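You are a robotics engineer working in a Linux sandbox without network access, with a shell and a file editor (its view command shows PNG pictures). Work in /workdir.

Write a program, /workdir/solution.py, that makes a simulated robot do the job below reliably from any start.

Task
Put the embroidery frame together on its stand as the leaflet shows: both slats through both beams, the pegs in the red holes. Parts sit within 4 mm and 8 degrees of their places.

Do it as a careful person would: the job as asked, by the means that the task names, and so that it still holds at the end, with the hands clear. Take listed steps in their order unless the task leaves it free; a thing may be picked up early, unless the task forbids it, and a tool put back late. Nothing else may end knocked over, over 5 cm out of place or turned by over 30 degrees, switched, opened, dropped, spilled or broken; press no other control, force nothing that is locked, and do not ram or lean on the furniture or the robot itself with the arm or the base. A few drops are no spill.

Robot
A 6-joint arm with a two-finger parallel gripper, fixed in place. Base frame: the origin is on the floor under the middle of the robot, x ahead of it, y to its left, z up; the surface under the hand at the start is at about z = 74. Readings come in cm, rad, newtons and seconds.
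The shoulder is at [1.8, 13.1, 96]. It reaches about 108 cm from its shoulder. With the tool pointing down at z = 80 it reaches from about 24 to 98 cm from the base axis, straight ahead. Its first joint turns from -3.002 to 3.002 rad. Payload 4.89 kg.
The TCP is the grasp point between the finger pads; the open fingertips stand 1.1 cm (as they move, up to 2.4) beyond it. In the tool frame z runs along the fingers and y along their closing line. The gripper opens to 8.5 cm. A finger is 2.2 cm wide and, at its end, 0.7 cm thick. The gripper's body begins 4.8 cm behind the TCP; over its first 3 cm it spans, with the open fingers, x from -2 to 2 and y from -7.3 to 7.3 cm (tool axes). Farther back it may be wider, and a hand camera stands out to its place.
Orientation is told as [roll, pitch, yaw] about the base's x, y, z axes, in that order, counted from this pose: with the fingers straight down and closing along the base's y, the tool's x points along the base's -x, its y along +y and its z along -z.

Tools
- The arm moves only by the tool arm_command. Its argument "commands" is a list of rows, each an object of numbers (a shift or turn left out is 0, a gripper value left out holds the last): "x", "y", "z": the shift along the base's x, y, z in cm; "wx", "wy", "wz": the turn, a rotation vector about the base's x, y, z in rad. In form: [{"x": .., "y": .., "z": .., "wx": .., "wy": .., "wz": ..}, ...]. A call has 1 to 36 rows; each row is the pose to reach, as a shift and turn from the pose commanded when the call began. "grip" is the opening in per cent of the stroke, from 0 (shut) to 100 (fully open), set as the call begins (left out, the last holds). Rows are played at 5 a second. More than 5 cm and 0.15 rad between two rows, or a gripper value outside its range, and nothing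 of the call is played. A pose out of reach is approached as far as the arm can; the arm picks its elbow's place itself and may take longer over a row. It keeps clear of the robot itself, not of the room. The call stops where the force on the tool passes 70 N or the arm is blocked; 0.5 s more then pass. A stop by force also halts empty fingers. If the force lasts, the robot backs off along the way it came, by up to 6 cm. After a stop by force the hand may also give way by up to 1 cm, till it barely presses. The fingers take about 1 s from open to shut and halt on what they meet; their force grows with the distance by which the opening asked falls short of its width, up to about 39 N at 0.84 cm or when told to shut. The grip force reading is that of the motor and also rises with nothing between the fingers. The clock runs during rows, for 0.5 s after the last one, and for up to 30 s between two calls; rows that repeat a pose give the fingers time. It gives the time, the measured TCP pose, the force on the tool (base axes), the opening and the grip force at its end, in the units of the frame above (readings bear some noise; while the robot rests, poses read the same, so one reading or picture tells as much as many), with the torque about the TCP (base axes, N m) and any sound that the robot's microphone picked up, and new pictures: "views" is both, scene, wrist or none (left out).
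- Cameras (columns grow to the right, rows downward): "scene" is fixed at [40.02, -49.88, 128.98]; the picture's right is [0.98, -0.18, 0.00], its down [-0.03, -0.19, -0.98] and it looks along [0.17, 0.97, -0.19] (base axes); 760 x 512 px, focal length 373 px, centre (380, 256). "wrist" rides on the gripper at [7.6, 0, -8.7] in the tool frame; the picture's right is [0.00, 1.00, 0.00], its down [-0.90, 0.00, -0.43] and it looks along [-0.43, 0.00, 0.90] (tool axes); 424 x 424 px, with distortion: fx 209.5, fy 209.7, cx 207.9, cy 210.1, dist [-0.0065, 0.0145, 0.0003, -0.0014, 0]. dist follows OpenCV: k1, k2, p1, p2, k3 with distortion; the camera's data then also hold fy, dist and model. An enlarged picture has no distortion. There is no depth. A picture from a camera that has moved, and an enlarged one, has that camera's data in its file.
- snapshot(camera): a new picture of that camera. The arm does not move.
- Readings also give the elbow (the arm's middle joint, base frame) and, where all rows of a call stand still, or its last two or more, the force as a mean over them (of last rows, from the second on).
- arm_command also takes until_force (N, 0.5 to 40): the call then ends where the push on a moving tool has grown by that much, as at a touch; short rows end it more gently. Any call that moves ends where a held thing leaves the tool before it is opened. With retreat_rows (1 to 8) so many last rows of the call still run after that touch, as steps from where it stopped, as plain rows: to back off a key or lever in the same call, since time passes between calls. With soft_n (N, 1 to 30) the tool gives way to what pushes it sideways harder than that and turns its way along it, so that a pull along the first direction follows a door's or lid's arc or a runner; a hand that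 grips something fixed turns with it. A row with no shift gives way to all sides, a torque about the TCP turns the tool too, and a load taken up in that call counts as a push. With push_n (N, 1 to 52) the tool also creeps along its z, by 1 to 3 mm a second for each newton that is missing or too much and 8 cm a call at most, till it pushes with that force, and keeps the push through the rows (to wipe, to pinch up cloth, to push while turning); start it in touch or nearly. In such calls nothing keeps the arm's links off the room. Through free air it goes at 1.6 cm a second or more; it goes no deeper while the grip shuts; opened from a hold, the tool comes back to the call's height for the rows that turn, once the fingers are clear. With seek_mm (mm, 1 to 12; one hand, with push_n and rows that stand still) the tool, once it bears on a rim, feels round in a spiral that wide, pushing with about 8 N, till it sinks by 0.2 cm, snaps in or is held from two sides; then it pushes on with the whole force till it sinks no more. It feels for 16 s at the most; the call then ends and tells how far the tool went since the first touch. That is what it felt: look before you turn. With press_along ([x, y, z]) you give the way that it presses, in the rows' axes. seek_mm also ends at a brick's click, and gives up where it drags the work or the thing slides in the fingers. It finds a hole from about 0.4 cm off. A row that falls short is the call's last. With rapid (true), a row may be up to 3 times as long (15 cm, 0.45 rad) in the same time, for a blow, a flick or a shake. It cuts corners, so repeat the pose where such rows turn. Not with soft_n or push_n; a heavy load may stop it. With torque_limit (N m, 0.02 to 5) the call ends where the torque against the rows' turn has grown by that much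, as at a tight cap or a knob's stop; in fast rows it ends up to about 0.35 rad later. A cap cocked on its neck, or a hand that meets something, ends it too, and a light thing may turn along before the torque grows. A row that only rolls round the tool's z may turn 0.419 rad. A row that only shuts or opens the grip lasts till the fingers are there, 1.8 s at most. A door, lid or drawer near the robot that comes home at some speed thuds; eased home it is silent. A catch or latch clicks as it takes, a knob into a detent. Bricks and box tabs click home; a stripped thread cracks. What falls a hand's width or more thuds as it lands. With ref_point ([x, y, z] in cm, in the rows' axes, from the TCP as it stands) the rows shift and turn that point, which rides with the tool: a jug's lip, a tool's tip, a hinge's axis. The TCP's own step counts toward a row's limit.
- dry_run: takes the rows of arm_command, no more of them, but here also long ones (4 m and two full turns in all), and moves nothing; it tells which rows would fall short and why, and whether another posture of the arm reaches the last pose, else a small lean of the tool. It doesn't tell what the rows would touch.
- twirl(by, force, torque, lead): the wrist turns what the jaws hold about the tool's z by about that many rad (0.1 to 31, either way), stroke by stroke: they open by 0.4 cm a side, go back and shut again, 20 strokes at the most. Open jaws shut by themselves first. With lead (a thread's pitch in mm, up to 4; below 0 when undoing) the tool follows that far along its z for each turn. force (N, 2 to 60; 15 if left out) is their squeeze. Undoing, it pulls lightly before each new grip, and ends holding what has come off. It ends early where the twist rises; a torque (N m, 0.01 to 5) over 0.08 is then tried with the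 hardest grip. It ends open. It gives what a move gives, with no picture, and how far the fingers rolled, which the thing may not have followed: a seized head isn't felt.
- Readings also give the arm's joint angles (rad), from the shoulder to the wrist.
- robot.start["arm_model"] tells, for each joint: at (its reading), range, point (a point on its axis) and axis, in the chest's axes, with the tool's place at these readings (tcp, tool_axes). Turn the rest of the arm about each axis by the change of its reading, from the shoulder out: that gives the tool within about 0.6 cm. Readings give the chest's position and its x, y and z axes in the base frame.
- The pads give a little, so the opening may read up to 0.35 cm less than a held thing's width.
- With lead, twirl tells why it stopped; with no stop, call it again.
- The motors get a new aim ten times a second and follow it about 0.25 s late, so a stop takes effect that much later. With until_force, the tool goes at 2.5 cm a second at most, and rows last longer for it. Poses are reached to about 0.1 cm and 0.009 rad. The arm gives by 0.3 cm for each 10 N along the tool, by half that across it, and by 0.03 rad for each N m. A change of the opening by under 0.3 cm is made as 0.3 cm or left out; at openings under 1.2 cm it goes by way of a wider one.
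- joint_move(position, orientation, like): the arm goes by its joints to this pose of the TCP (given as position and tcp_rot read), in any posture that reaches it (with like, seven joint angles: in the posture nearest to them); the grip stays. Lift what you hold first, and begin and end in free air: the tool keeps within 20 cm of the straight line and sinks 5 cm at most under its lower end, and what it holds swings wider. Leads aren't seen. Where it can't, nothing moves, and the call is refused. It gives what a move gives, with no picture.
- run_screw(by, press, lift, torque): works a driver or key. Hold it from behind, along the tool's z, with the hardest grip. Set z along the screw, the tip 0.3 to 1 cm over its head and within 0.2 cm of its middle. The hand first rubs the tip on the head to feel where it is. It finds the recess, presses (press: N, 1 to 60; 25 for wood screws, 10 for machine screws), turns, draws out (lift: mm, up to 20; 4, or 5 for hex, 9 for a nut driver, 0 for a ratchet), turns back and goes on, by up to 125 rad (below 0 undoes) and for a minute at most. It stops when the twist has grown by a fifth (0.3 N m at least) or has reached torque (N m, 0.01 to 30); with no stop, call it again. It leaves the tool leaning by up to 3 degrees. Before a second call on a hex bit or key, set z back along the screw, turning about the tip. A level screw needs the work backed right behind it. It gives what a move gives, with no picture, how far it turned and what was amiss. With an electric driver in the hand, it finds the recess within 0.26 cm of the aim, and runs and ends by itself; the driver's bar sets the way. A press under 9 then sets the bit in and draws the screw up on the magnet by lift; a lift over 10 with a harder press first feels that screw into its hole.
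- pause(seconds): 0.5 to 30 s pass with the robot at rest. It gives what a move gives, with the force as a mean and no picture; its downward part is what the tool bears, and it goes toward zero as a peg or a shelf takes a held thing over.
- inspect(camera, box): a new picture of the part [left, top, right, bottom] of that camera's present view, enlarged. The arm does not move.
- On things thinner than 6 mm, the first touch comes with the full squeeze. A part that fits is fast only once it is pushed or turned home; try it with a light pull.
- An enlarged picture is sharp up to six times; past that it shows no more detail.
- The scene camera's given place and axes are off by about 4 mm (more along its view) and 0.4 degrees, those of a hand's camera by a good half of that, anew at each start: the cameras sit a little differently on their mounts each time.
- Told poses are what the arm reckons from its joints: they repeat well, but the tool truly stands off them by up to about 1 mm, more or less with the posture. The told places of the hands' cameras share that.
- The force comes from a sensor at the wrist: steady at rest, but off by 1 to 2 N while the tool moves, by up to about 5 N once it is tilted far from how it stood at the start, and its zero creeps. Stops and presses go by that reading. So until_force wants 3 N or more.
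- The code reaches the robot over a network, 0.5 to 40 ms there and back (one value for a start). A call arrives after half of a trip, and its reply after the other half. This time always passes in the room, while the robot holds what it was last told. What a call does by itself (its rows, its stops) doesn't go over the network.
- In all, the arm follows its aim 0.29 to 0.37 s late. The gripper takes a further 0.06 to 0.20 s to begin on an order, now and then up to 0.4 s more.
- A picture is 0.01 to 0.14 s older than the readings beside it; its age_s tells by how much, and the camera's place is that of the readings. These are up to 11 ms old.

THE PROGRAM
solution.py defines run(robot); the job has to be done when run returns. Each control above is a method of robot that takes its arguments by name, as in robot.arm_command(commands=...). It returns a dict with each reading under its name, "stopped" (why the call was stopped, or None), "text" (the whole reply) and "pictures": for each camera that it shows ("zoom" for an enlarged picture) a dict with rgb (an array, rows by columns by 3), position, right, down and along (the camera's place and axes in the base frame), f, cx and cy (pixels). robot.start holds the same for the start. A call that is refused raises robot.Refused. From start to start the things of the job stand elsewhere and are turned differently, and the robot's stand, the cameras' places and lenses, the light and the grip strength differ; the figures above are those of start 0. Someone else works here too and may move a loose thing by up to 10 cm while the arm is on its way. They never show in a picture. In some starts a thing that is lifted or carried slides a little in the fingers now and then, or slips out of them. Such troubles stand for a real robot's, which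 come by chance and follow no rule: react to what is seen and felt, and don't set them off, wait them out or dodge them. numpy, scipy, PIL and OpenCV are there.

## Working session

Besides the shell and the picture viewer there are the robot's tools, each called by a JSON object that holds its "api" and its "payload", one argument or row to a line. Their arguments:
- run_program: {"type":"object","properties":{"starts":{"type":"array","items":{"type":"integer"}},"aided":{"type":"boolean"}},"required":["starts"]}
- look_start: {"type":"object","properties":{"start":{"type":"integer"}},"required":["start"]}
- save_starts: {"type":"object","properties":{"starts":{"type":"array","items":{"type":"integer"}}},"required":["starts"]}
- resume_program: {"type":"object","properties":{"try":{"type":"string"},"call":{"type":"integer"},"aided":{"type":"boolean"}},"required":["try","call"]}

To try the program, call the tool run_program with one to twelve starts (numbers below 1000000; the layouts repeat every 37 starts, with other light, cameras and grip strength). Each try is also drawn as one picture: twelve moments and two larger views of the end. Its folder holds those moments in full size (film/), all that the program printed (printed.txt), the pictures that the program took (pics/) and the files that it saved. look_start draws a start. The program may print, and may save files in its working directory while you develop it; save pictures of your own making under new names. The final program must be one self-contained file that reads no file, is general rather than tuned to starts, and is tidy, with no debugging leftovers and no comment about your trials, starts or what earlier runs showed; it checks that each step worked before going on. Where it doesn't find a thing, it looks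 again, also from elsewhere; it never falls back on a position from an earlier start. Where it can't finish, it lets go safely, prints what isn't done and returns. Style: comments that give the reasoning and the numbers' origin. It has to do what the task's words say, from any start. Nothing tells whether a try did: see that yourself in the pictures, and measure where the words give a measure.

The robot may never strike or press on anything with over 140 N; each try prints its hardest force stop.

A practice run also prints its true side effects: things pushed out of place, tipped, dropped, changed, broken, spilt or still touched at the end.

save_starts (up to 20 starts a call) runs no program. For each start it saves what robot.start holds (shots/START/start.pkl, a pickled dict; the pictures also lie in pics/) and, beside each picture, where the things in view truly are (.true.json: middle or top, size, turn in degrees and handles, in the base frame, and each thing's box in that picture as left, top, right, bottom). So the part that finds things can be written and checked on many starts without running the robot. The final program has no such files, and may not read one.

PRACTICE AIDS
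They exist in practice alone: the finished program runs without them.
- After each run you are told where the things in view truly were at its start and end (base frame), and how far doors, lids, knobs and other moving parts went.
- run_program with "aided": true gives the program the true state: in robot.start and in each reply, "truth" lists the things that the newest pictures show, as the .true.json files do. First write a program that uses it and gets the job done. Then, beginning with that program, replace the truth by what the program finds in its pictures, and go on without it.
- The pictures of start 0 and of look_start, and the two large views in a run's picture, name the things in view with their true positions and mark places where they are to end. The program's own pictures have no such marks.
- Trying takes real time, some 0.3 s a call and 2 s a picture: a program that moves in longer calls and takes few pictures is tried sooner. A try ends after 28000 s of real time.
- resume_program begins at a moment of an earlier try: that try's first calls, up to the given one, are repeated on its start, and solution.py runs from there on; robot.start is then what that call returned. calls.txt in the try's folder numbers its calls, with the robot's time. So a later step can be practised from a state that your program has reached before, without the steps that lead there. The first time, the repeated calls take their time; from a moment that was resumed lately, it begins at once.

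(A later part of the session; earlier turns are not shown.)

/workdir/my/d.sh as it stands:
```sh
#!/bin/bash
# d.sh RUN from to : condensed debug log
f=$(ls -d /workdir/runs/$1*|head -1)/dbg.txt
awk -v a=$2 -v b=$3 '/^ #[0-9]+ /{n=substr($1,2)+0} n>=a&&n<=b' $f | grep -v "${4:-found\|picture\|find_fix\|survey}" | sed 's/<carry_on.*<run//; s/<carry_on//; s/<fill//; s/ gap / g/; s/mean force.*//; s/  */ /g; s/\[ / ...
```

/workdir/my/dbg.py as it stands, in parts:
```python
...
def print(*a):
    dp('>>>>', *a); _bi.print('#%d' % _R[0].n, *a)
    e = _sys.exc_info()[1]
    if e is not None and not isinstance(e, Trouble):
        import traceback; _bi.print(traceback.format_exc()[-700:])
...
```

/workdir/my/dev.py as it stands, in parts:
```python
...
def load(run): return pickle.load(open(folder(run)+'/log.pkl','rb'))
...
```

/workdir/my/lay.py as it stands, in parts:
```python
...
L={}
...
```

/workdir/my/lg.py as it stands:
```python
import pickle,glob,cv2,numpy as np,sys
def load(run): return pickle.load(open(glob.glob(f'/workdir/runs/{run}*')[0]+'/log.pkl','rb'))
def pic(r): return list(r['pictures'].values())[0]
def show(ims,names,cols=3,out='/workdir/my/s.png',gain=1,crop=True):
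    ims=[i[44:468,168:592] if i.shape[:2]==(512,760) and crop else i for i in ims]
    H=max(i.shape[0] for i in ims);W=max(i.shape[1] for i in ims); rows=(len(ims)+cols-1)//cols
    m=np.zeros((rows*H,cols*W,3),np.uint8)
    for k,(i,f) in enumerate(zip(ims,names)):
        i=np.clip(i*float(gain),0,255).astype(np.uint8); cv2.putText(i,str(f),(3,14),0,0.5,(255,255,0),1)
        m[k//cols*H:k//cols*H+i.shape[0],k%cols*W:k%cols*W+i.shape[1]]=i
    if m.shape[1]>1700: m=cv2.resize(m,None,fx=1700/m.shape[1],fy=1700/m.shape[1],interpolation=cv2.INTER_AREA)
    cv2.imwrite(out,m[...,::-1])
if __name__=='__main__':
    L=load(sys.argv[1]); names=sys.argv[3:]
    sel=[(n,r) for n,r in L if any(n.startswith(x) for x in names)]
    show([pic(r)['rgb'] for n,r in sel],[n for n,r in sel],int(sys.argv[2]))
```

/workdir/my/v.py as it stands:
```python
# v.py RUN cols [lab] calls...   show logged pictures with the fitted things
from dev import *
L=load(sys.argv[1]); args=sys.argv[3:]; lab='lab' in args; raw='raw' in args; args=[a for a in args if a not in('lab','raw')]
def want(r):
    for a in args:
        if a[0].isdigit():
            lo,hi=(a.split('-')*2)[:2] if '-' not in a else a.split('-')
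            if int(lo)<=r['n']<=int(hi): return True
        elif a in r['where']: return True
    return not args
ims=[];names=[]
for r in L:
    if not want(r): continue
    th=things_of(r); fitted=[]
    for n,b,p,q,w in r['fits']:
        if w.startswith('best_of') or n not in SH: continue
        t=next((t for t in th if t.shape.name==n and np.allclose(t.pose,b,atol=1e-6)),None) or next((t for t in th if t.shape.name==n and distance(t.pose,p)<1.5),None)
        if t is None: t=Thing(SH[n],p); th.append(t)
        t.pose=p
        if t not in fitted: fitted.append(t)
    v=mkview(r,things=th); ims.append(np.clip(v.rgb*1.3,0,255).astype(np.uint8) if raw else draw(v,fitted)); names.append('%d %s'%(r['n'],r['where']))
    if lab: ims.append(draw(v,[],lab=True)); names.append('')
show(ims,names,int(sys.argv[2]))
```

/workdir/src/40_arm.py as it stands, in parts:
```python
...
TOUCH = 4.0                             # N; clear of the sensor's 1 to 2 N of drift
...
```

View /workdir/my/s.png

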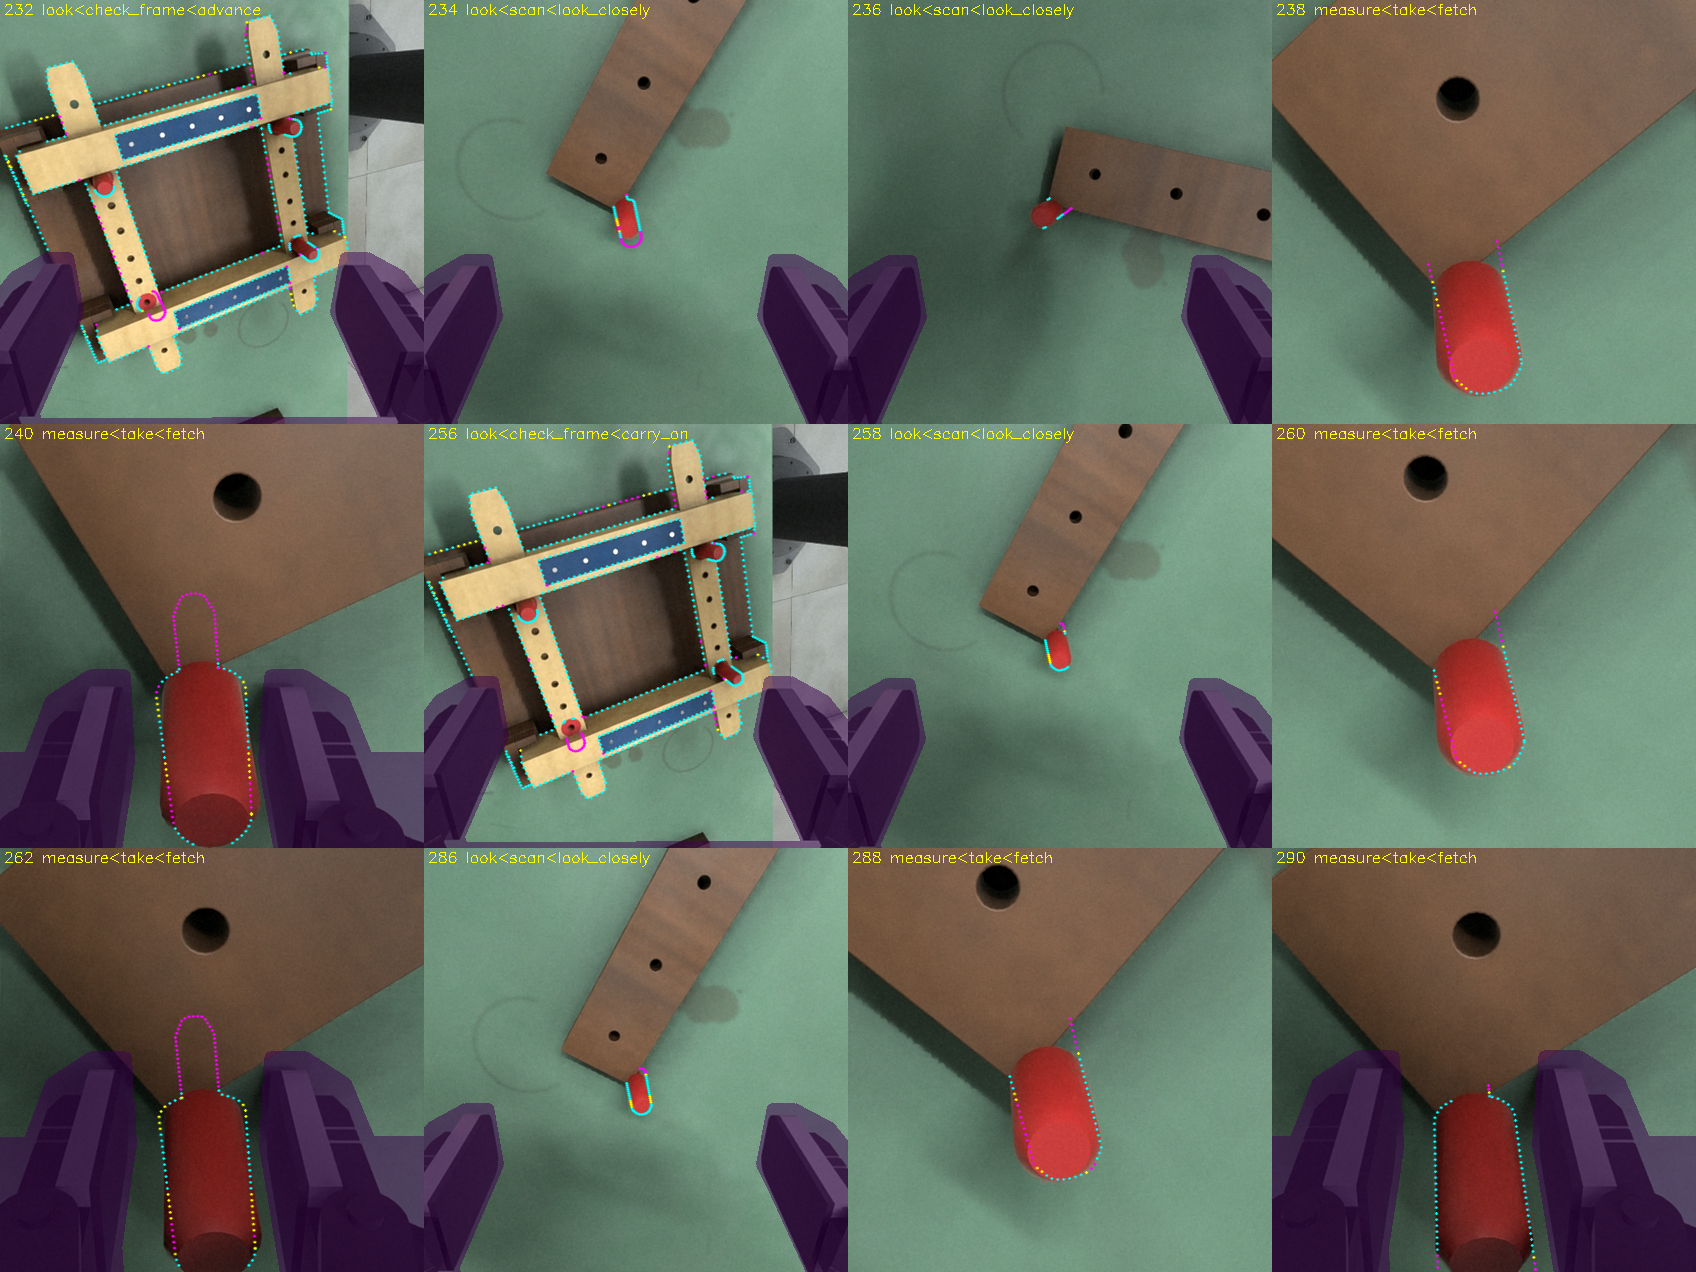

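```bash
cd /workdir/my; python - <<'EOF'
import os; os.chdir('/workdir')
import sys; sys.path.insert(0,'my')
from lay import L
for s in range(37):
    for t in L[s][1]:
        if t['name']=='frame peg' and (t['centre'][2]>74.8 or t['tilt']<85): print(s,t['centre'],t['tilt'],t['yaw'])
EOF
cd ..; my/d.sh 021_start25 33 58 "picture\|find_fix\|travel<survey\|found" 180; my/d.sh 021_start25 80 118 "picture\|find_fix\|travel<survey\|found" 150
```

```text
21 [29.2, 85.7, 76.7] 3 104.0
 #33 t83 close_on<take<advance r2 [31.17, 66.81, 77.68] g3.00 F[-1.0, 0.1, 4.6] 
 in hand off [0.42 0.33 0 ] [-0.17 0.06 1.15]
 #34 t88 rise<travel<lay_beam r23 [31.21, 66.85, 88.17] g3.00 F[0.2, 0.3, -1.0] 
 #35 t96 travel<lay_beam<advance r36 [51.94, 50.08, 88.14] g3.00 F[0.4, 0.5, -1.1] 
 #36 t100 travel<lay_beam<advance r18 [58.84, 40.0, 88.16] g3.00 F[-0.2, 1.0, -0.9] 
 #37 t103 bring<lay_beam<advance r8 [58.86, 40.05, 85.13] g3.00 F[0.4, 0.7, -1.2] 
 fit measure beam q0.56 [59.18 40.34 83.06] y43.10 t[0.12 -0.01] moved [0. -0.34 0.06] [-0.12 -0.01 -0.49]
 #39 t104 bring<lay_beam<advance r4 [58.5, 40.16, 83.96] g3.00 F[-0.1, -0.4, -1.3] 
 #40 t106 bring<lay_beam<advance r10 [58.57, 40.17, 83.54] g3.00 F[-0.5, 0.3, 0.1] row 6: TOUCH
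 #41 t107 lay_beam<advance r4 [58.57, 40.19, 85.04] g3.00 F[0.2, 1.0, -1.0] 
 #42 t109 bring<lay_beam<advance r3 [58.59, 40.32, 85.14] g3.00 F[0.4, 0.5, -1.1] 
 fit measure beam q0.52 [58.89 40.6 83.06] y43.53 t[0.34 -0.13] moved [-0.02 0 -0.02] [-0.12 -0.38 -0.15]
 #44 t110 bring<lay_beam<advance r4 [58.37, 40.33, 83.91] g3.00 F[0.0, 0.8, -0.3] 
 #45 t113 bring<lay_beam<advance r10 [58.38, 40.37, 83.06] g3.00 F[-0.7, -0.1, 2.2] 
 #46 t115 lay_beam<advance r9 [59.04, 40.96, 82.94] g3.00 F[-0.5, 0.4, -0.2] 
 #47 t117 lay_beam<advance r8 [58.89, 40.8, 82.26] g3.00 F[0.0, 0.8, -0.5] 
 #48 t119 bring<lay_beam<advance r12 [58.86, 40.77, 81.7] g3.00 F[0.0, -0.2, -0.7] row 8: TOUCH
 #49 t121 release<advance r2 [58.87, 40.78, 81.7] g4.03 F[-0.1, -0.1, 0.7] 
 #50 t123 rise<travel<look r9 [58.86, 40.78, 85.59] g4.03 F[0.5, 0.7, 0.3] 
 #51 t130 travel<look<check_frame r32 [55.27, 48.87, 102.92] g8.53 F[-0.4, 0.0, -0.7] 
 fit check_frame stand q0.93 [53.05 46.69 74. ] y43.63 t[0 0] moved [-0.04 0.03 0 ] [0 0 -0.07]
 #53 t134 travel<look<check_frame r16 [62.16, 46.09, 101.4] g8.53 F[-0.4, 0.6, 0.9] 
 fit check_frame stand q0.84 [53.06 46.71 74. ] y43.68 t[0 0] moved [0.02 0 0 ] [0 0 0.04]
 fit review beam q0.30 [59.25 41.15 78.35] y42.82 t[10.83 -0.12] moved [0.64 0.16 -1.2 ] [-0.2 -10.83 -0.87]
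 fit review beam q0.01 [47.26 52.79 79.35] y44.42 t[-2.84 -0.02] moved [0. -0.04 -0.2 ] [-0.03 2.84 0.74]
 #55 t142 travel<look<check_frame r30 [45.19, 48.62, 101.72] g8.53 F[0.4, 0.4, 0.4] 
 fit check_frame stand q0.78 [53.09 46.72 74. ] y43.72 t[0 0] moved [0.02 -0.01 0 ] [0 0 0.05]
 fit review beam q0.30 [59.26 41.15 78.41] y42.83 t[10.7 -0.06] moved [0.61 0.17 -1.14] [-0.15 -10.7 -0.9 ]
 fit review beam q0.01 [47.2 52.88 79.24] y43.73 t[-2.06 -0.08] moved [0. 0.07 -0.31] [-0.08 2.06 0.01]
>>>> Looking again, for a beam does not sit in its place.
 fit measure beam q0.99 [65.46 46.88 80.05] y42.76 t[10.54 -0.12] moved [-0.02 -0.01 0 ] [0 0 0.07]
 #81 t197 close_on<take<advance r2 [65.19, 46.7, 82.19] g3.00 F[-0.1, -0.1, 1.2] 
 in hand off [-0.08 -0.05 -0.04] [0.08 -0.06 0.16]
 #82 t202 rise<travel<lay_beam r18 [65.19, 46.74, 90.53] g3.00 F[-0.2, 0.9, -1.1] 
 #83 t203 travel<lay_beam<advance r4 [58.95, 40.75, 88.21] g3.00 F[0.5, 1.3, -1.1] 
 #84 t205 bring<lay_beam<advance r7 [58.96, 40.78, 85.19] g3.00 F[-0.1, 1.2, -0.5] 
 fit measure beam q0.98 [58.91 40.71 83.05] y43.66 t[0 -0.23] moved [0 0.03 0.02] [-0.2 -0.17 -0.14]
 #86 t207 bring<lay_beam<advance r4 [58.91, 40.61, 83.97] g3.00 F[-0.3, 0.3, -1.3] 
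 #87 t209 bring<lay_beam<advance r10 [58.91, 40.62, 82.96] g3.00 F[0.7, 0.1, -0.7] 
 #88 t211 lay_beam<advance r9 [59.18, 40.86, 82.94] g3.00 F[0.5, 0.4, -1.4] row 6: TOUCH
 #89 t213 lay_beam<advance r8 [59.07, 40.78, 82.57] g3.00 F[-0.4, 0.5, -1.4] row 6: TOUCH
 #90 t215 bring<lay_beam<advance r15 [59.08, 40.77, 82.02] g3.00 F[-0.3, 0.1, -0.8] row 7: TOUCH
 #91 t216 lay_beam<advance r4 [59.11, 40.78, 83.52] g3.00 F[0.0, 0.5, -1.3] 
 #92 t218 bring<lay_beam<advance r5 [59.03, 40.69, 85.2] g3.00 F[0.7, 0.3, -0.8] 
 fit measure beam q0.96 [58.99 40.63 83.07] y43.60 t[0.51 -0.36] moved [0. -0.01 0.01] [-0.24 0 0. ]
 #94 t219 bring<lay_beam<advance r4 [58.83, 40.71, 83.92] g3.00 F[-0.2, -0.1, -0.9] 
 #95 t222 bring<lay_beam<advance r10 [58.85, 40.75, 83.19] g3.00 F[-0.2, 1.5, -0.8] row 10: TOUCH
 #96 t223 lay_beam<advance r4 [58.83, 40.75, 84.64] g3.00 F[-0.1, 1.2, -1.5] 
 #97 t224 bring<lay_beam<advance r3 [59.05, 40.73, 85.17] g3.00 F[-0.4, 0.6, -1.5] 
 fit measure beam q0.98 [58.99 40.67 83.04] y43.80 t[0.07 0.12] moved [0.01 0 -0.01] [-0.15 -0.13 -0.03]
 #99 t226 bring<lay_beam<advance r4 [59.03, 40.41, 83.91] g3.00 F[0.2, 0.5, -0.9] 
 #100 t228 bring<lay_beam<advance r10 [59.01, 40.44, 82.96] g3.00 F[-0.2, 0.7, -0.8] 
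 #101 t230 lay_beam<advance r9 [59.31, 40.73, 82.98] g3.00 F[-0.8, 0.3, -1.5] row 5: TOUCH
 #102 t232 lay_beam<advance r8 [59.25, 40.69, 82.7] g3.00 F[-0.3, 0.2, -1.1] row 5: TOUCH
 #103 t234 bring<lay_beam<advance r16 [59.2, 40.68, 82.1] g3.00 F[-0.6, 1.3, -1.0] row 8: TOUCH
 #104 t235 lay_beam<advance r4 [59.21, 40.69, 83.59] g3.00 F[0.1, 0.2, -1.8] 
 #105 t237 bring<lay_beam<advance r5 [59.07, 40.69, 85.18] g3.00 F[-0.5, 0.9, -1.5] 
 fit measure beam q0.97 [59.02 40.63 83.05] y43.79 t[0.27 -0.12] moved [0. 0 0] [-0.13 -0.03 0 ]
 #107 t238 bring<lay_beam<advance r4 [58.75, 40.88, 83.94] g3.00 F[-0.1, 1.1, -0.9] 
 #108 t240 bring<lay_beam<advance r10 [58.77, 40.86, 83.36] g3.00 F[0.1, 0.4, -0.3] row 9: TOUCH
 #109 t242 lay_beam<advance r4 [58.74, 40.8, 84.85] g3.00 F[-0.1, 0.1, -2.1] 
 #110 t243 bring<lay_beam<advance r3 [58.97, 40.6, 85.15] g3.00 F[0.0, 0.3, -1.9] 
 fit measure beam q0.95 [58.89 40.54 83.01] y43.79 t[-0.13 0.18] moved [0. 0 -0.01] [-0.1 -0.34 0 ]
 #112 t245 bring<lay_beam<advance r4 [59.06, 40.37, 83.9] g3.00 F[0.0, 0.5, -0.3] 
 #113 t247 bring<lay_beam<advance r10 [59.01, 40.33, 82.89] g3.00 F[-1.1, 1.8, -1.2] 
 #114 t249 lay_beam<advance r9 [59.38, 40.69, 82.9] g3.00 F[-1.5, 1.1, -1.2] row 7: TOUCH
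 #115 t251 lay_beam<advance r8 [59.29, 40.64, 82.49] g3.00 F[-1.4, 2.1, -1.4] row 7: TOUCH
 #116 t252 bring<lay_beam<advance r14 [59.29, 40.65, 82.48] g3.00 F[-1.4, 1.8, -0.7] row 3: TOUCH
 #117 t253 lay_beam<advance r4 [59.37, 40.55, 83.93] g3.00 F[0.0, 0.6, -1.5] 
>>>> Looking again, for the beam does not go into its cradle.
 #118 t256 rise<let_go r11 [59.31, 40.55, 88.52] g3.00 F[0.3, 1.3, -1.9] 
```

```bash
cd /workdir; my/d.sh 021_start25 24 33 "find_fix\|travel<survey" 220; my/d.sh 021_start25 140 175 "picture\|find_fix\|travel<survey\|found" 150;  cd my; python v.py 021_start25 4 28-38 85 93 98
```

```text
 #24 picture look<check_frame
 fit check_frame stand q0.97 [53.09 46.69 74. ] y43.68 t[0 0] moved [0.08 -0.03 0 ] [0 0 -0.01]
 #25 t64 travel<look<check_frame r16 [62.04, 46.01, 101.36] g8.53 F[-0.2, 0.9, -0.1] 
 #26 picture look<check_frame
 fit check_frame stand q0.87 [53.1 46.7 74. ] y43.70 t[0 0] moved [0.01 0 0 ] [0 0 0.02]
 fit review beam q0.00 [58.95 40.52 79.5 ] y44.93 t[0.45 0.01] moved [-0.04 -0.06 -0.05] [0.01 -0.45 1.23]
 fit review beam q0.01 [47.55 52.93 79.63] y43.82 t[0.54 0 ] moved [0.29 -0.11 0.08] [0 -0.54 0.12]
 #27 t70 travel<look<scan r19 [32.29, 69.68, 94.44] g8.53 F[-0.2, 1.1, 0.1] 
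 #28 picture look<scan<look_closely
 found beam [40.03 59.77 75.55] y45.00 t[0 0] q0.98; beam [31.22 66.87 75.55] y44.34 t[0 0] q0.99; peg [19.76 65.48 74.7 ] y91.92 t[0 0] q0.82; peg [43.38 57.78 74.7 ] y-131.13 t[0 0] q0.84; peg [35.94 62.07 74.7 ] y14.9
 fit look_closely beam q0.99 [31.22 66.87 75.55] y44.34 t[0 0] moved [0. 0 0] [0 0 0.]
== take beam at [31.22 66.87 75.55] y44.34 t[0 0] cost 0.0 along 0.0 fingers [0. 0 -1.] g4.6 goal [58.94 40.59 79.55] y43.70 t[0 0]
 #29 t77 travel<take<advance r28 [31.18, 66.84, 85.55] g8.53 F[-0.1, 0.9, 1.1] 
 #30 picture measure<take<advance
 fit measure beam q1.00 [31.18 66.87 75.55] y44.45 t[0 0] moved [-0.03 0.03 0 ] [0 0 0.11]
 #31 t81 take<advance r17 [31.17, 66.81, 77.64] g4.64 F[0.1, 1.0, 1.2] 
 #32 picture measure<take<advance
 fit measure beam q0.52 [31.24 67.35 75.55] y45.59 t[0. 0] moved [0.38 0.3 0 ] [0. 0 1.14]
 #33 t83 close_on<take<advance r2 [31.17, 66.81, 77.68] g3.00 F[-1.0, 0.1, 4.6] 
 in hand off [0.42 0.33 0 ] [-0.17 0.06 1.15]
 #140 t314 travel<look<check_frame r16 [62.24, 46.14, 101.34] g8.53 F[-0.1, 0.6, 1.1] 
 fit check_frame stand q0.91 [53.09 46.73 74. ] y43.72 t[0 0] moved [0. 0 0] [0 0 -0.02]
 fit review beam q0.00 [59.08 40.46 79.62] y43.08 t[0.05 0.03] moved [0 -0.22 0.07] [0.03 -0.05 -0.64]
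 fit review beam q0.00 [47.3 52.78 79.49] y45.52 t[0.36 0 ] moved [0 -0.08 -0.06] [0. -0.36 1.8 ]
 #142 t322 travel<look<scan r22 [22.91, 77.61, 94.16] g8.53 F[0.7, 0.4, 0.8] 
 fit look_closely beam q0.99 [23.79 82.09 75.55] y43.04 t[0 0] moved [0 0 0] [0 0 0.]
== take beam at [23.79 82.09 75.55] y43.04 t[0 0] cost 0.0 along 0.0 fingers [0. 0 -1.] g4.6 goal [58.93 40.62 79.55] y43.72 t[0 0]
 #144 t328 travel<take<advance r23 [23.82, 82.09, 85.57] g8.53 F[-0.8, 0.9, 0.6] 
 fit measure beam q1.00 [23.74 82.05 75.55] y43.08 t[0 0] moved [-0.07 0.01 0 ] [0. 0 0.04]
 #146 t332 take<advance r17 [23.74, 82.1, 77.66] g4.64 F[0.2, 0.5, 0.7] 
 fit measure beam q0.95 [23.73 82.02 75.55] y43.13 t[0. 0] moved [-0.03 -0.02 0 ] [0. 0 0.05]
 #148 t334 close_on<take<advance r2 [23.75, 82.1, 77.68] g3.00 F[-0.3, 0.0, 2.1] 
 in hand off [-0.1 -0.03 0 ] [0.29 0.63 0.12]
 #149 t339 rise<travel<lay_beam r23 [23.72, 82.1, 88.28] g3.00 F[-0.4, 1.2, -1.7] 
 #150 t347 travel<lay_beam<advance r36 [52.03, 55.83, 88.23] g3.00 F[-0.2, 1.0, -0.9] 
 #151 t352 travel<lay_beam<advance r18 [58.98, 40.7, 88.12] g3.00 F[0.0, 1.3, -0.2] 
 #152 t354 bring<lay_beam<advance r8 [59.02, 40.74, 85.17] g3.00 F[0.0, 0.7, 0.2] 
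 fit measure beam q0.97 [59.02 40.71 83.12] y43.63 t[0.71 -0.42] moved [0.03 0.02 0.08] [-0.42 -0.07 -0.07]
 #154 t355 bring<lay_beam<advance r4 [58.85, 40.57, 83.89] g3.00 F[0.2, 1.1, -0.2] 
 #155 t358 bring<lay_beam<advance r10 [58.88, 40.57, 82.85] g3.00 F[0.1, 1.9, 0.1] 
 #156 t359 lay_beam<advance r9 [59.1, 40.79, 82.8] g3.00 F[-0.3, 0.8, -0.7] row 6: TOUCH
 #157 t362 lay_beam<advance r8 [59.01, 40.68, 82.2] g3.00 F[0.4, 0.8, 0.8] 
 #158 t364 bring<lay_beam<advance r12 [59.03, 40.68, 81.68] g3.00 F[-0.1, 1.2, 1.4] row 8: TOUCH
 #159 t365 release<advance r2 [59.02, 40.68, 81.68] g4.03 F[-0.2, 0.9, 1.0] 
 #160 t367 rise<travel<look r9 [58.93, 40.7, 85.54] g4.03 F[0.1, 1.2, 0.1] 
 #161 t374 travel<look<check_frame r32 [55.2, 48.94, 102.84] g8.53 F[-0.9, 0.0, 0.5] 
 fit check_frame stand q0.98 [53.07 46.69 74. ] y43.80 t[0 0] moved [-0.05 -0.01 0 ] [0 0 0.08]
 #163 t378 travel<look<check_frame r16 [62.04, 46.11, 101.33] g8.53 F[-1.3, 1.0, 0.6] 
 fit check_frame stand q0.93 [53.1 46.7 74. ] y43.80 t[0 0] moved [0.03 -0.01 0 ] [0 0 0.01]
 fit review beam q0.98 [59.02 40.66 79.5 ] y43.56 t[-0.14 -0.26] moved [0.1 -0.01 -0.05] [-0.26 0.14 -0.24]
 fit review beam q0.98 [59.02 40.68 79.55] y43.60 t[0 0] moved [0.11 0 0 ] [0 0 -0.2]
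 fit review beam q0.02 [47.15 52.58 79.59] y43.86 t[-0.26 0.01] moved [-0.22 -0.09 0.04] [0.02 0.26 0.06]
 #165 t386 travel<look<scan r18 [41.49, 62.49, 94.37] g8.53 F[-0.6, 1.0, 0.7] 
 fit look_closely beam q0.99 [40.02 59.83 75.55] y44.97 t[0 0] moved [0 0 0] [0 0 0.]
== take beam at [40.02 59.83 75.55] y-135.03 t[0. 0] cost 0.8 along 3.0 fingers [0. 0 -1.] g4.6 goal [47.25 52.8 79.55] y-136.20 t[0. 0]
 #167 t390 travel<take<advance r8 [37.81, 57.71, 85.6] g8.53 F[-0.4, 1.0, 0.9] 
 fit measure beam q0.94 [40.1 59.85 75.55] y-135.05 t[0. 0] moved [-0.07 0.04 0 ] [0. 0 -0.02]
 #169 t394 take<advance r17 [37.87, 57.78, 77.64] g4.64 F[0.4, 1.0, 1.5] 
 fit measure beam q0.95 [40.08 59.89 75.55] y-135.04 t[0. 0] moved [-0.02 -0.05 0 ] [0. 0 0]
 #171 t396 close_on<take<advance r2 [37.87, 57.78, 77.65] g3.00 F[0.6, 1.1, 1.1] 
 in hand off [-0.05 0.06 0.01] [0 -0.23 0.04]
 #172 t401 rise<travel<lay_beam r23 [37.93, 57.8, 88.19] g3.00 F[0.9, 1.2, -0.9] 
 #173 t402 travel<lay_beam<advance r4 [44.92, 50.75, 88.15] g3.00 F[0.1, 0.7, -0.5] 
 #174 t404 bring<lay_beam<advance r8 [44.93, 50.74, 85.11] g3.00 F[-0.3, 0.8, 0.3] 
 fit measure beam q0.93 [47.15 52.88 83.04] y-136.04 t[-0.16 0.06] moved [-0.02 -0.05 0.02] [0.23 -0.01 -0.08]
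```

View /workdir/my/s.png

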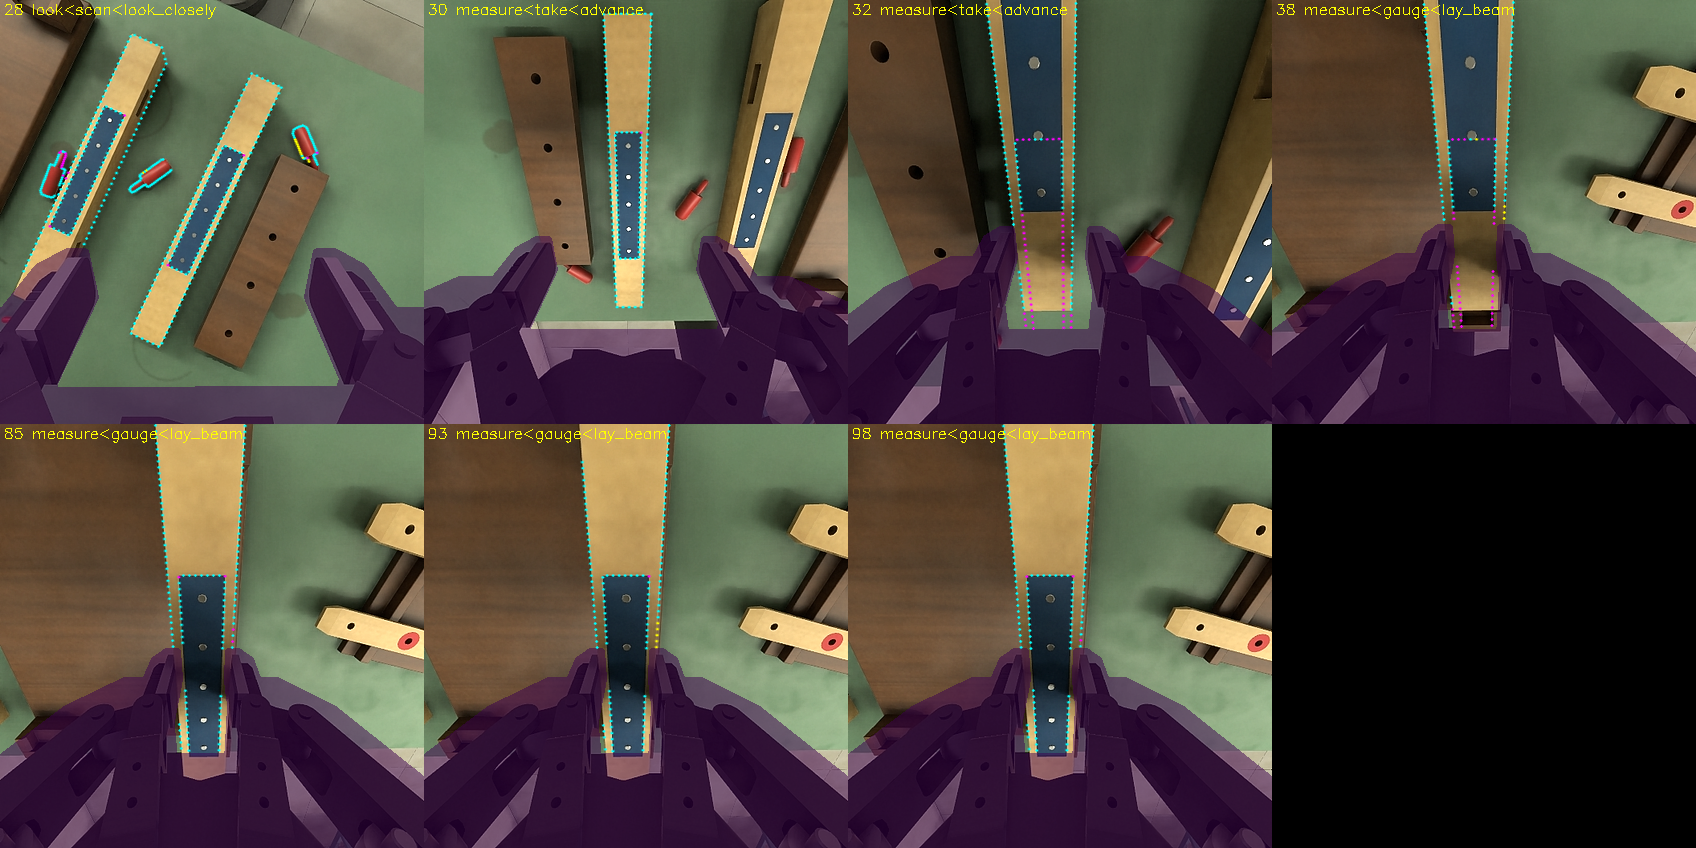

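```bash
cd /workdir; for k in beam slat peg; do echo $k; cat runs/02[01]_*/dbg.txt | grep "fit measure $k" | awk '{print substr($4,2,3)}' | sort | uniq -c | tr '\n' ' '; echo; done; grep -H "fit measure \(beam\|slat\) q0.[0-7]" runs/02[01]_*/dbg.txt | cut -c6-150;  python - <<'EOF'
import glob,re
for f in sorted(glob.glob('/workdir/runs/02[01]_*/dbg.txt')):
    s=''
    for l in open(f):
        if 'lay_beam' in l and 'picture' not in l and 'travel' not in l:
            m=re.search(r' r(\d+) \[.*?, .*?, (.*?)\]',l); t=re.search(r'row (\d+): TOUCH',l)
            s+=('T%s/%s'%(t.group(1),m.group(1)) if t else '.')
        elif 'release<advance' in l and s and s[-1]!='|': s+='|'
    print(f.split('/')[3][2:],s[:90],end='   ')
EOF
```

```text
beam
      2 0.2       3 0.5       7 0.8     135 0.9      19 1.0 
slat
    184 0.9     143 1.0 
peg
      5 0.0       1 0.2       5 0.3       5 0.4       3 0.5       8 0.6       9 0.7      30 0.8     180 0.9     149 1.0 
021_start2/dbg.txt:    fit measure beam q0.21 [37.87 69.05 75.55] y-136.60 t[ 0. -0.] moved [-0.    0.27  0.  ] [ 0.   -0.   -0.31]
021_start2/dbg.txt:    fit measure beam q0.20 [37.87 69.05 75.64] y-136.63 t[-0.26 -0.04] moved [-0.   -0.    0.09] [-0.04  0.26 -0.03]
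021_start25/dbg.txt:    fit measure beam q0.52 [31.24 67.35 75.55] y45.59 t[0. 0.] moved [0.38 0.3  0.  ] [ 0.   -0.    1.14]
021_start25/dbg.txt:    fit measure beam q0.56 [59.18 40.34 83.06] y43.10 t[ 0.12 -0.01] moved [ 0.   -0.34  0.06] [-0.12 -0.01 -0.49]
021_start25/dbg.txt:    fit measure beam q0.52 [58.89 40.6  83.06] y43.53 t[ 0.34 -0.13] moved [-0.02  0.   -0.02] [-0.12 -0.38 -0.15]
0_start10 ...T7/9.T8/8|...T7/9.T8/8|   0_start11 ...T6/9.T7/8|...T7/9.T8/8|   0_start12 ...T7/9.T7/7|...T7/9.T8/8|   0_start14 ...T7/9.T8/8|...T8/9.T8/8|   0_start15 ..T10/10...T9/10...T9/10...T9/10...T10/10....T6/9.T8/8|...T6/9.T8/8|   0_start17 ...T7/9.T7/8|...T7/9.T8/8|   0_start18 ...T7/9.T8/8|...T7/9.T8/8|   0_start2 ...T7/9.T8/8|   0_start4 ...T6/9.T8/8|...T6/9.T8/8|   0_start5 ...T6/9.T6/7|...T7/9.T8/8|   0_start7 ...T7/9..|...T6/9.T8/8|   0_start9 ...T8/9.T8/8|...T6/9.T8/8|   1_start15 ...T7/9.T8/12|...T7/9.T8/12|   1_start19 ...T7/9.T7/12|...T7/9.T8/12|   1_start2    1_start21 ...T7/9.T8/12|...T6/9.T8/12|   1_start23 ...T6/9.T8/13|...T7/9.T9/13|   1_start24 ...T7/9.T8/12|...T8/9.T8/13|   1_start25 ..T6/10......T8/12|...T6/9T6/8T7/15...T10/10....T5/9T5/8T8/16...T9/10....T7/9T7/8T3/14....   1_start26 ...T7/9.T8/12|...T7/9.T4/12....T7/9.T8/12|   1_start30 ...T7/9.T8/12|...T7/9.T8/12|   1_start31 ...T7/9.T7/12|...T7/9.T9/13|   1_start32 ...T6/9.T8/13|...T7/9.T8/12|   1_start33 ...T6/9.T8/12|...T6/9.T7/12|   
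```

```bash
cd /workdir/my; python - <<'EOF'
from dev import *
log=load('020_start2'); R={r['n']:r for r in log}
ims=[]
for n,box in ((80,(0,0,.25,.25)),(150,(0.02,0.12,.3,.4)),(74,(0.1,0,.38,.28))):
    im=R[n]['picture']['rgb']; h=im.shape[0]; x0,y0,x1,y1=[int(b*h) for b in box]
    ims.append(cv2.resize(np.clip(im[y0:y1,x0:x1]*2.0,0,255).astype(np.uint8),(450,450),interpolation=cv2.INTER_CUBIC))
cv2.imwrite('s.png',np.hstack(ims)[...,::-1])
EOF
```

```text
(no output)
```

View /workdir/my/s.png

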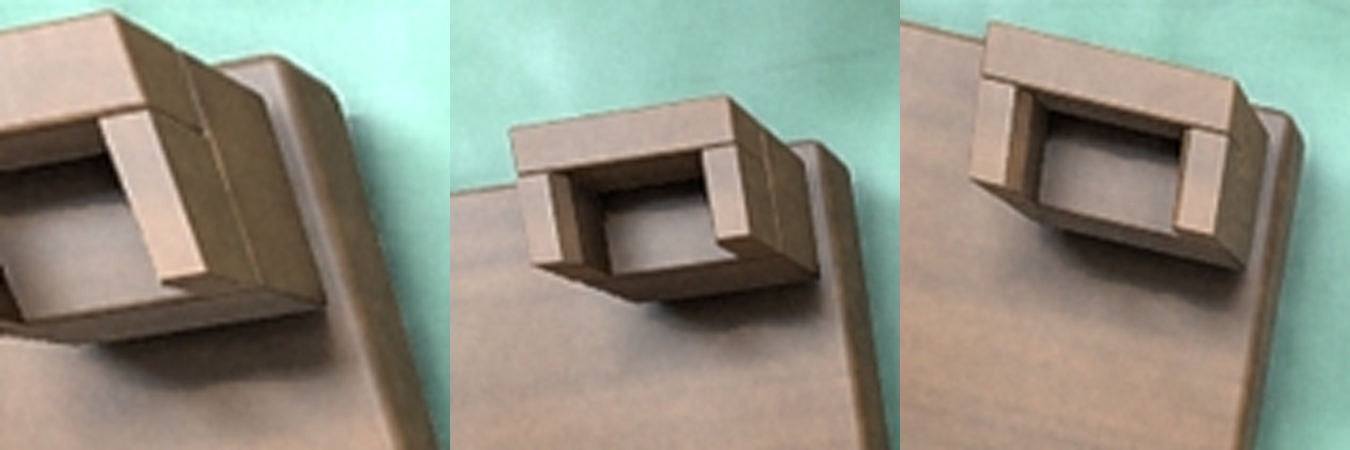

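```bash
cd /workdir; python - <<'EOF'
import glob,re
for f in sorted(glob.glob('/workdir/runs/01[5-9]_*/dbg.txt')+glob.glob('/workdir/runs/02*_*/dbg.txt')):
    t0=p0=None; what=''
    for l in open(f):
        m=re.match(r' #(\d+) t(\d+) (\S+) r(\d+) (\[.*?\])',l)
        if l.startswith('== take'): what=l.split()[2]
        if not m: continue
        p=eval(m.group(5))
        if m.group(3).startswith('close_on'): t0,p0=int(m.group(2)),p
        if 'left the tool' in l:
            print(f.split('/')[3][:11],what,m.group(3)[:22],'dt',int(m.group(2))-t0,'dxy %.0f dz %.0f'%(((p[0]-p0[0])**2+(p[1]-p0[1])**2)**.5,p[2]-p0[2]),end=' | ')
EOF
```

```text
019_start2 slat travel<thread_slat<adv dt 6 dxy 4 dz 9 | 019_start27 peg travel<set_peg<advance dt 13 dxy 32 dz 13 | 019_start27 peg travel<set_peg<advance dt 8 dxy 13 dz 12 | 019_start27 peg travel<set_peg<advance dt 9 dxy 23 dz 13 | 019_start29 slat rise<travel<thread_sla dt 2 dxy 0 dz 3 | 019_start29 peg rise<travel<set_peg dt 5 dxy 0 dz 10 | 019_start3 beam rise<travel<lay_beam dt 3 dxy 0 dz 5 | 019_start3 beam rise<travel<lay_beam dt 2 dxy 0 dz 5 | 019_start3 beam rise<travel<lay_beam dt 5 dxy 0 dz 10 | 019_start36 peg travel<set_peg<advance dt 7 dxy 3 dz 13 | 019_start7 beam rise<travel<lay_beam dt 2 dxy 0 dz 3 | 020_start10 peg travel<set_peg<advance dt 9 dxy 36 dz 13 | 020_start15 slat travel<thread_slat<adv dt 10 dxy 16 dz 9 | 020_start18 peg travel<lay_by<fetch dt 10 dxy 8 dz 11 | 020_start2 beam rise<travel<lay_beam dt 4 dxy 0 dz 9 | 020_start4 peg travel<set_peg<advance dt 9 dxy 6 dz 13 | 020_start5 beam rise<travel<lay_beam dt 3 dxy 0 dz 6 | 020_start5 peg rise<travel<set_peg dt 2 dxy 0 dz 4 | 020_start7 peg travel<lay_by<fetch dt 10 dxy 6 dz 11 | 020_start7 slat travel<lay_by<fetch dt 7 dxy 20 dz 10 | 021_start26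 beam rise<travel<lay_beam dt 2 dxy 0 dz 4 | 021_start30 peg travel<set_peg<advance dt 8 dxy 12 dz 13 | 021_start30 peg travel<set_peg<advance dt 8 dxy 10 dz 11 | 021_start30 peg travel<set_peg<advance dt 8 dxy 10 dz 11 | 021_start33 peg travel<set_peg<advance dt 7 dxy 6 dz 11 | 021_start33 peg rise<travel<set_peg dt 2 dxy 0 dz 4 | 021_start33 peg bring<lay_by<fetch dt 18 dxy 7 dz 3 | 021_start33 peg travel<set_peg<advance dt 11 dxy 29 dz 12 | 
```

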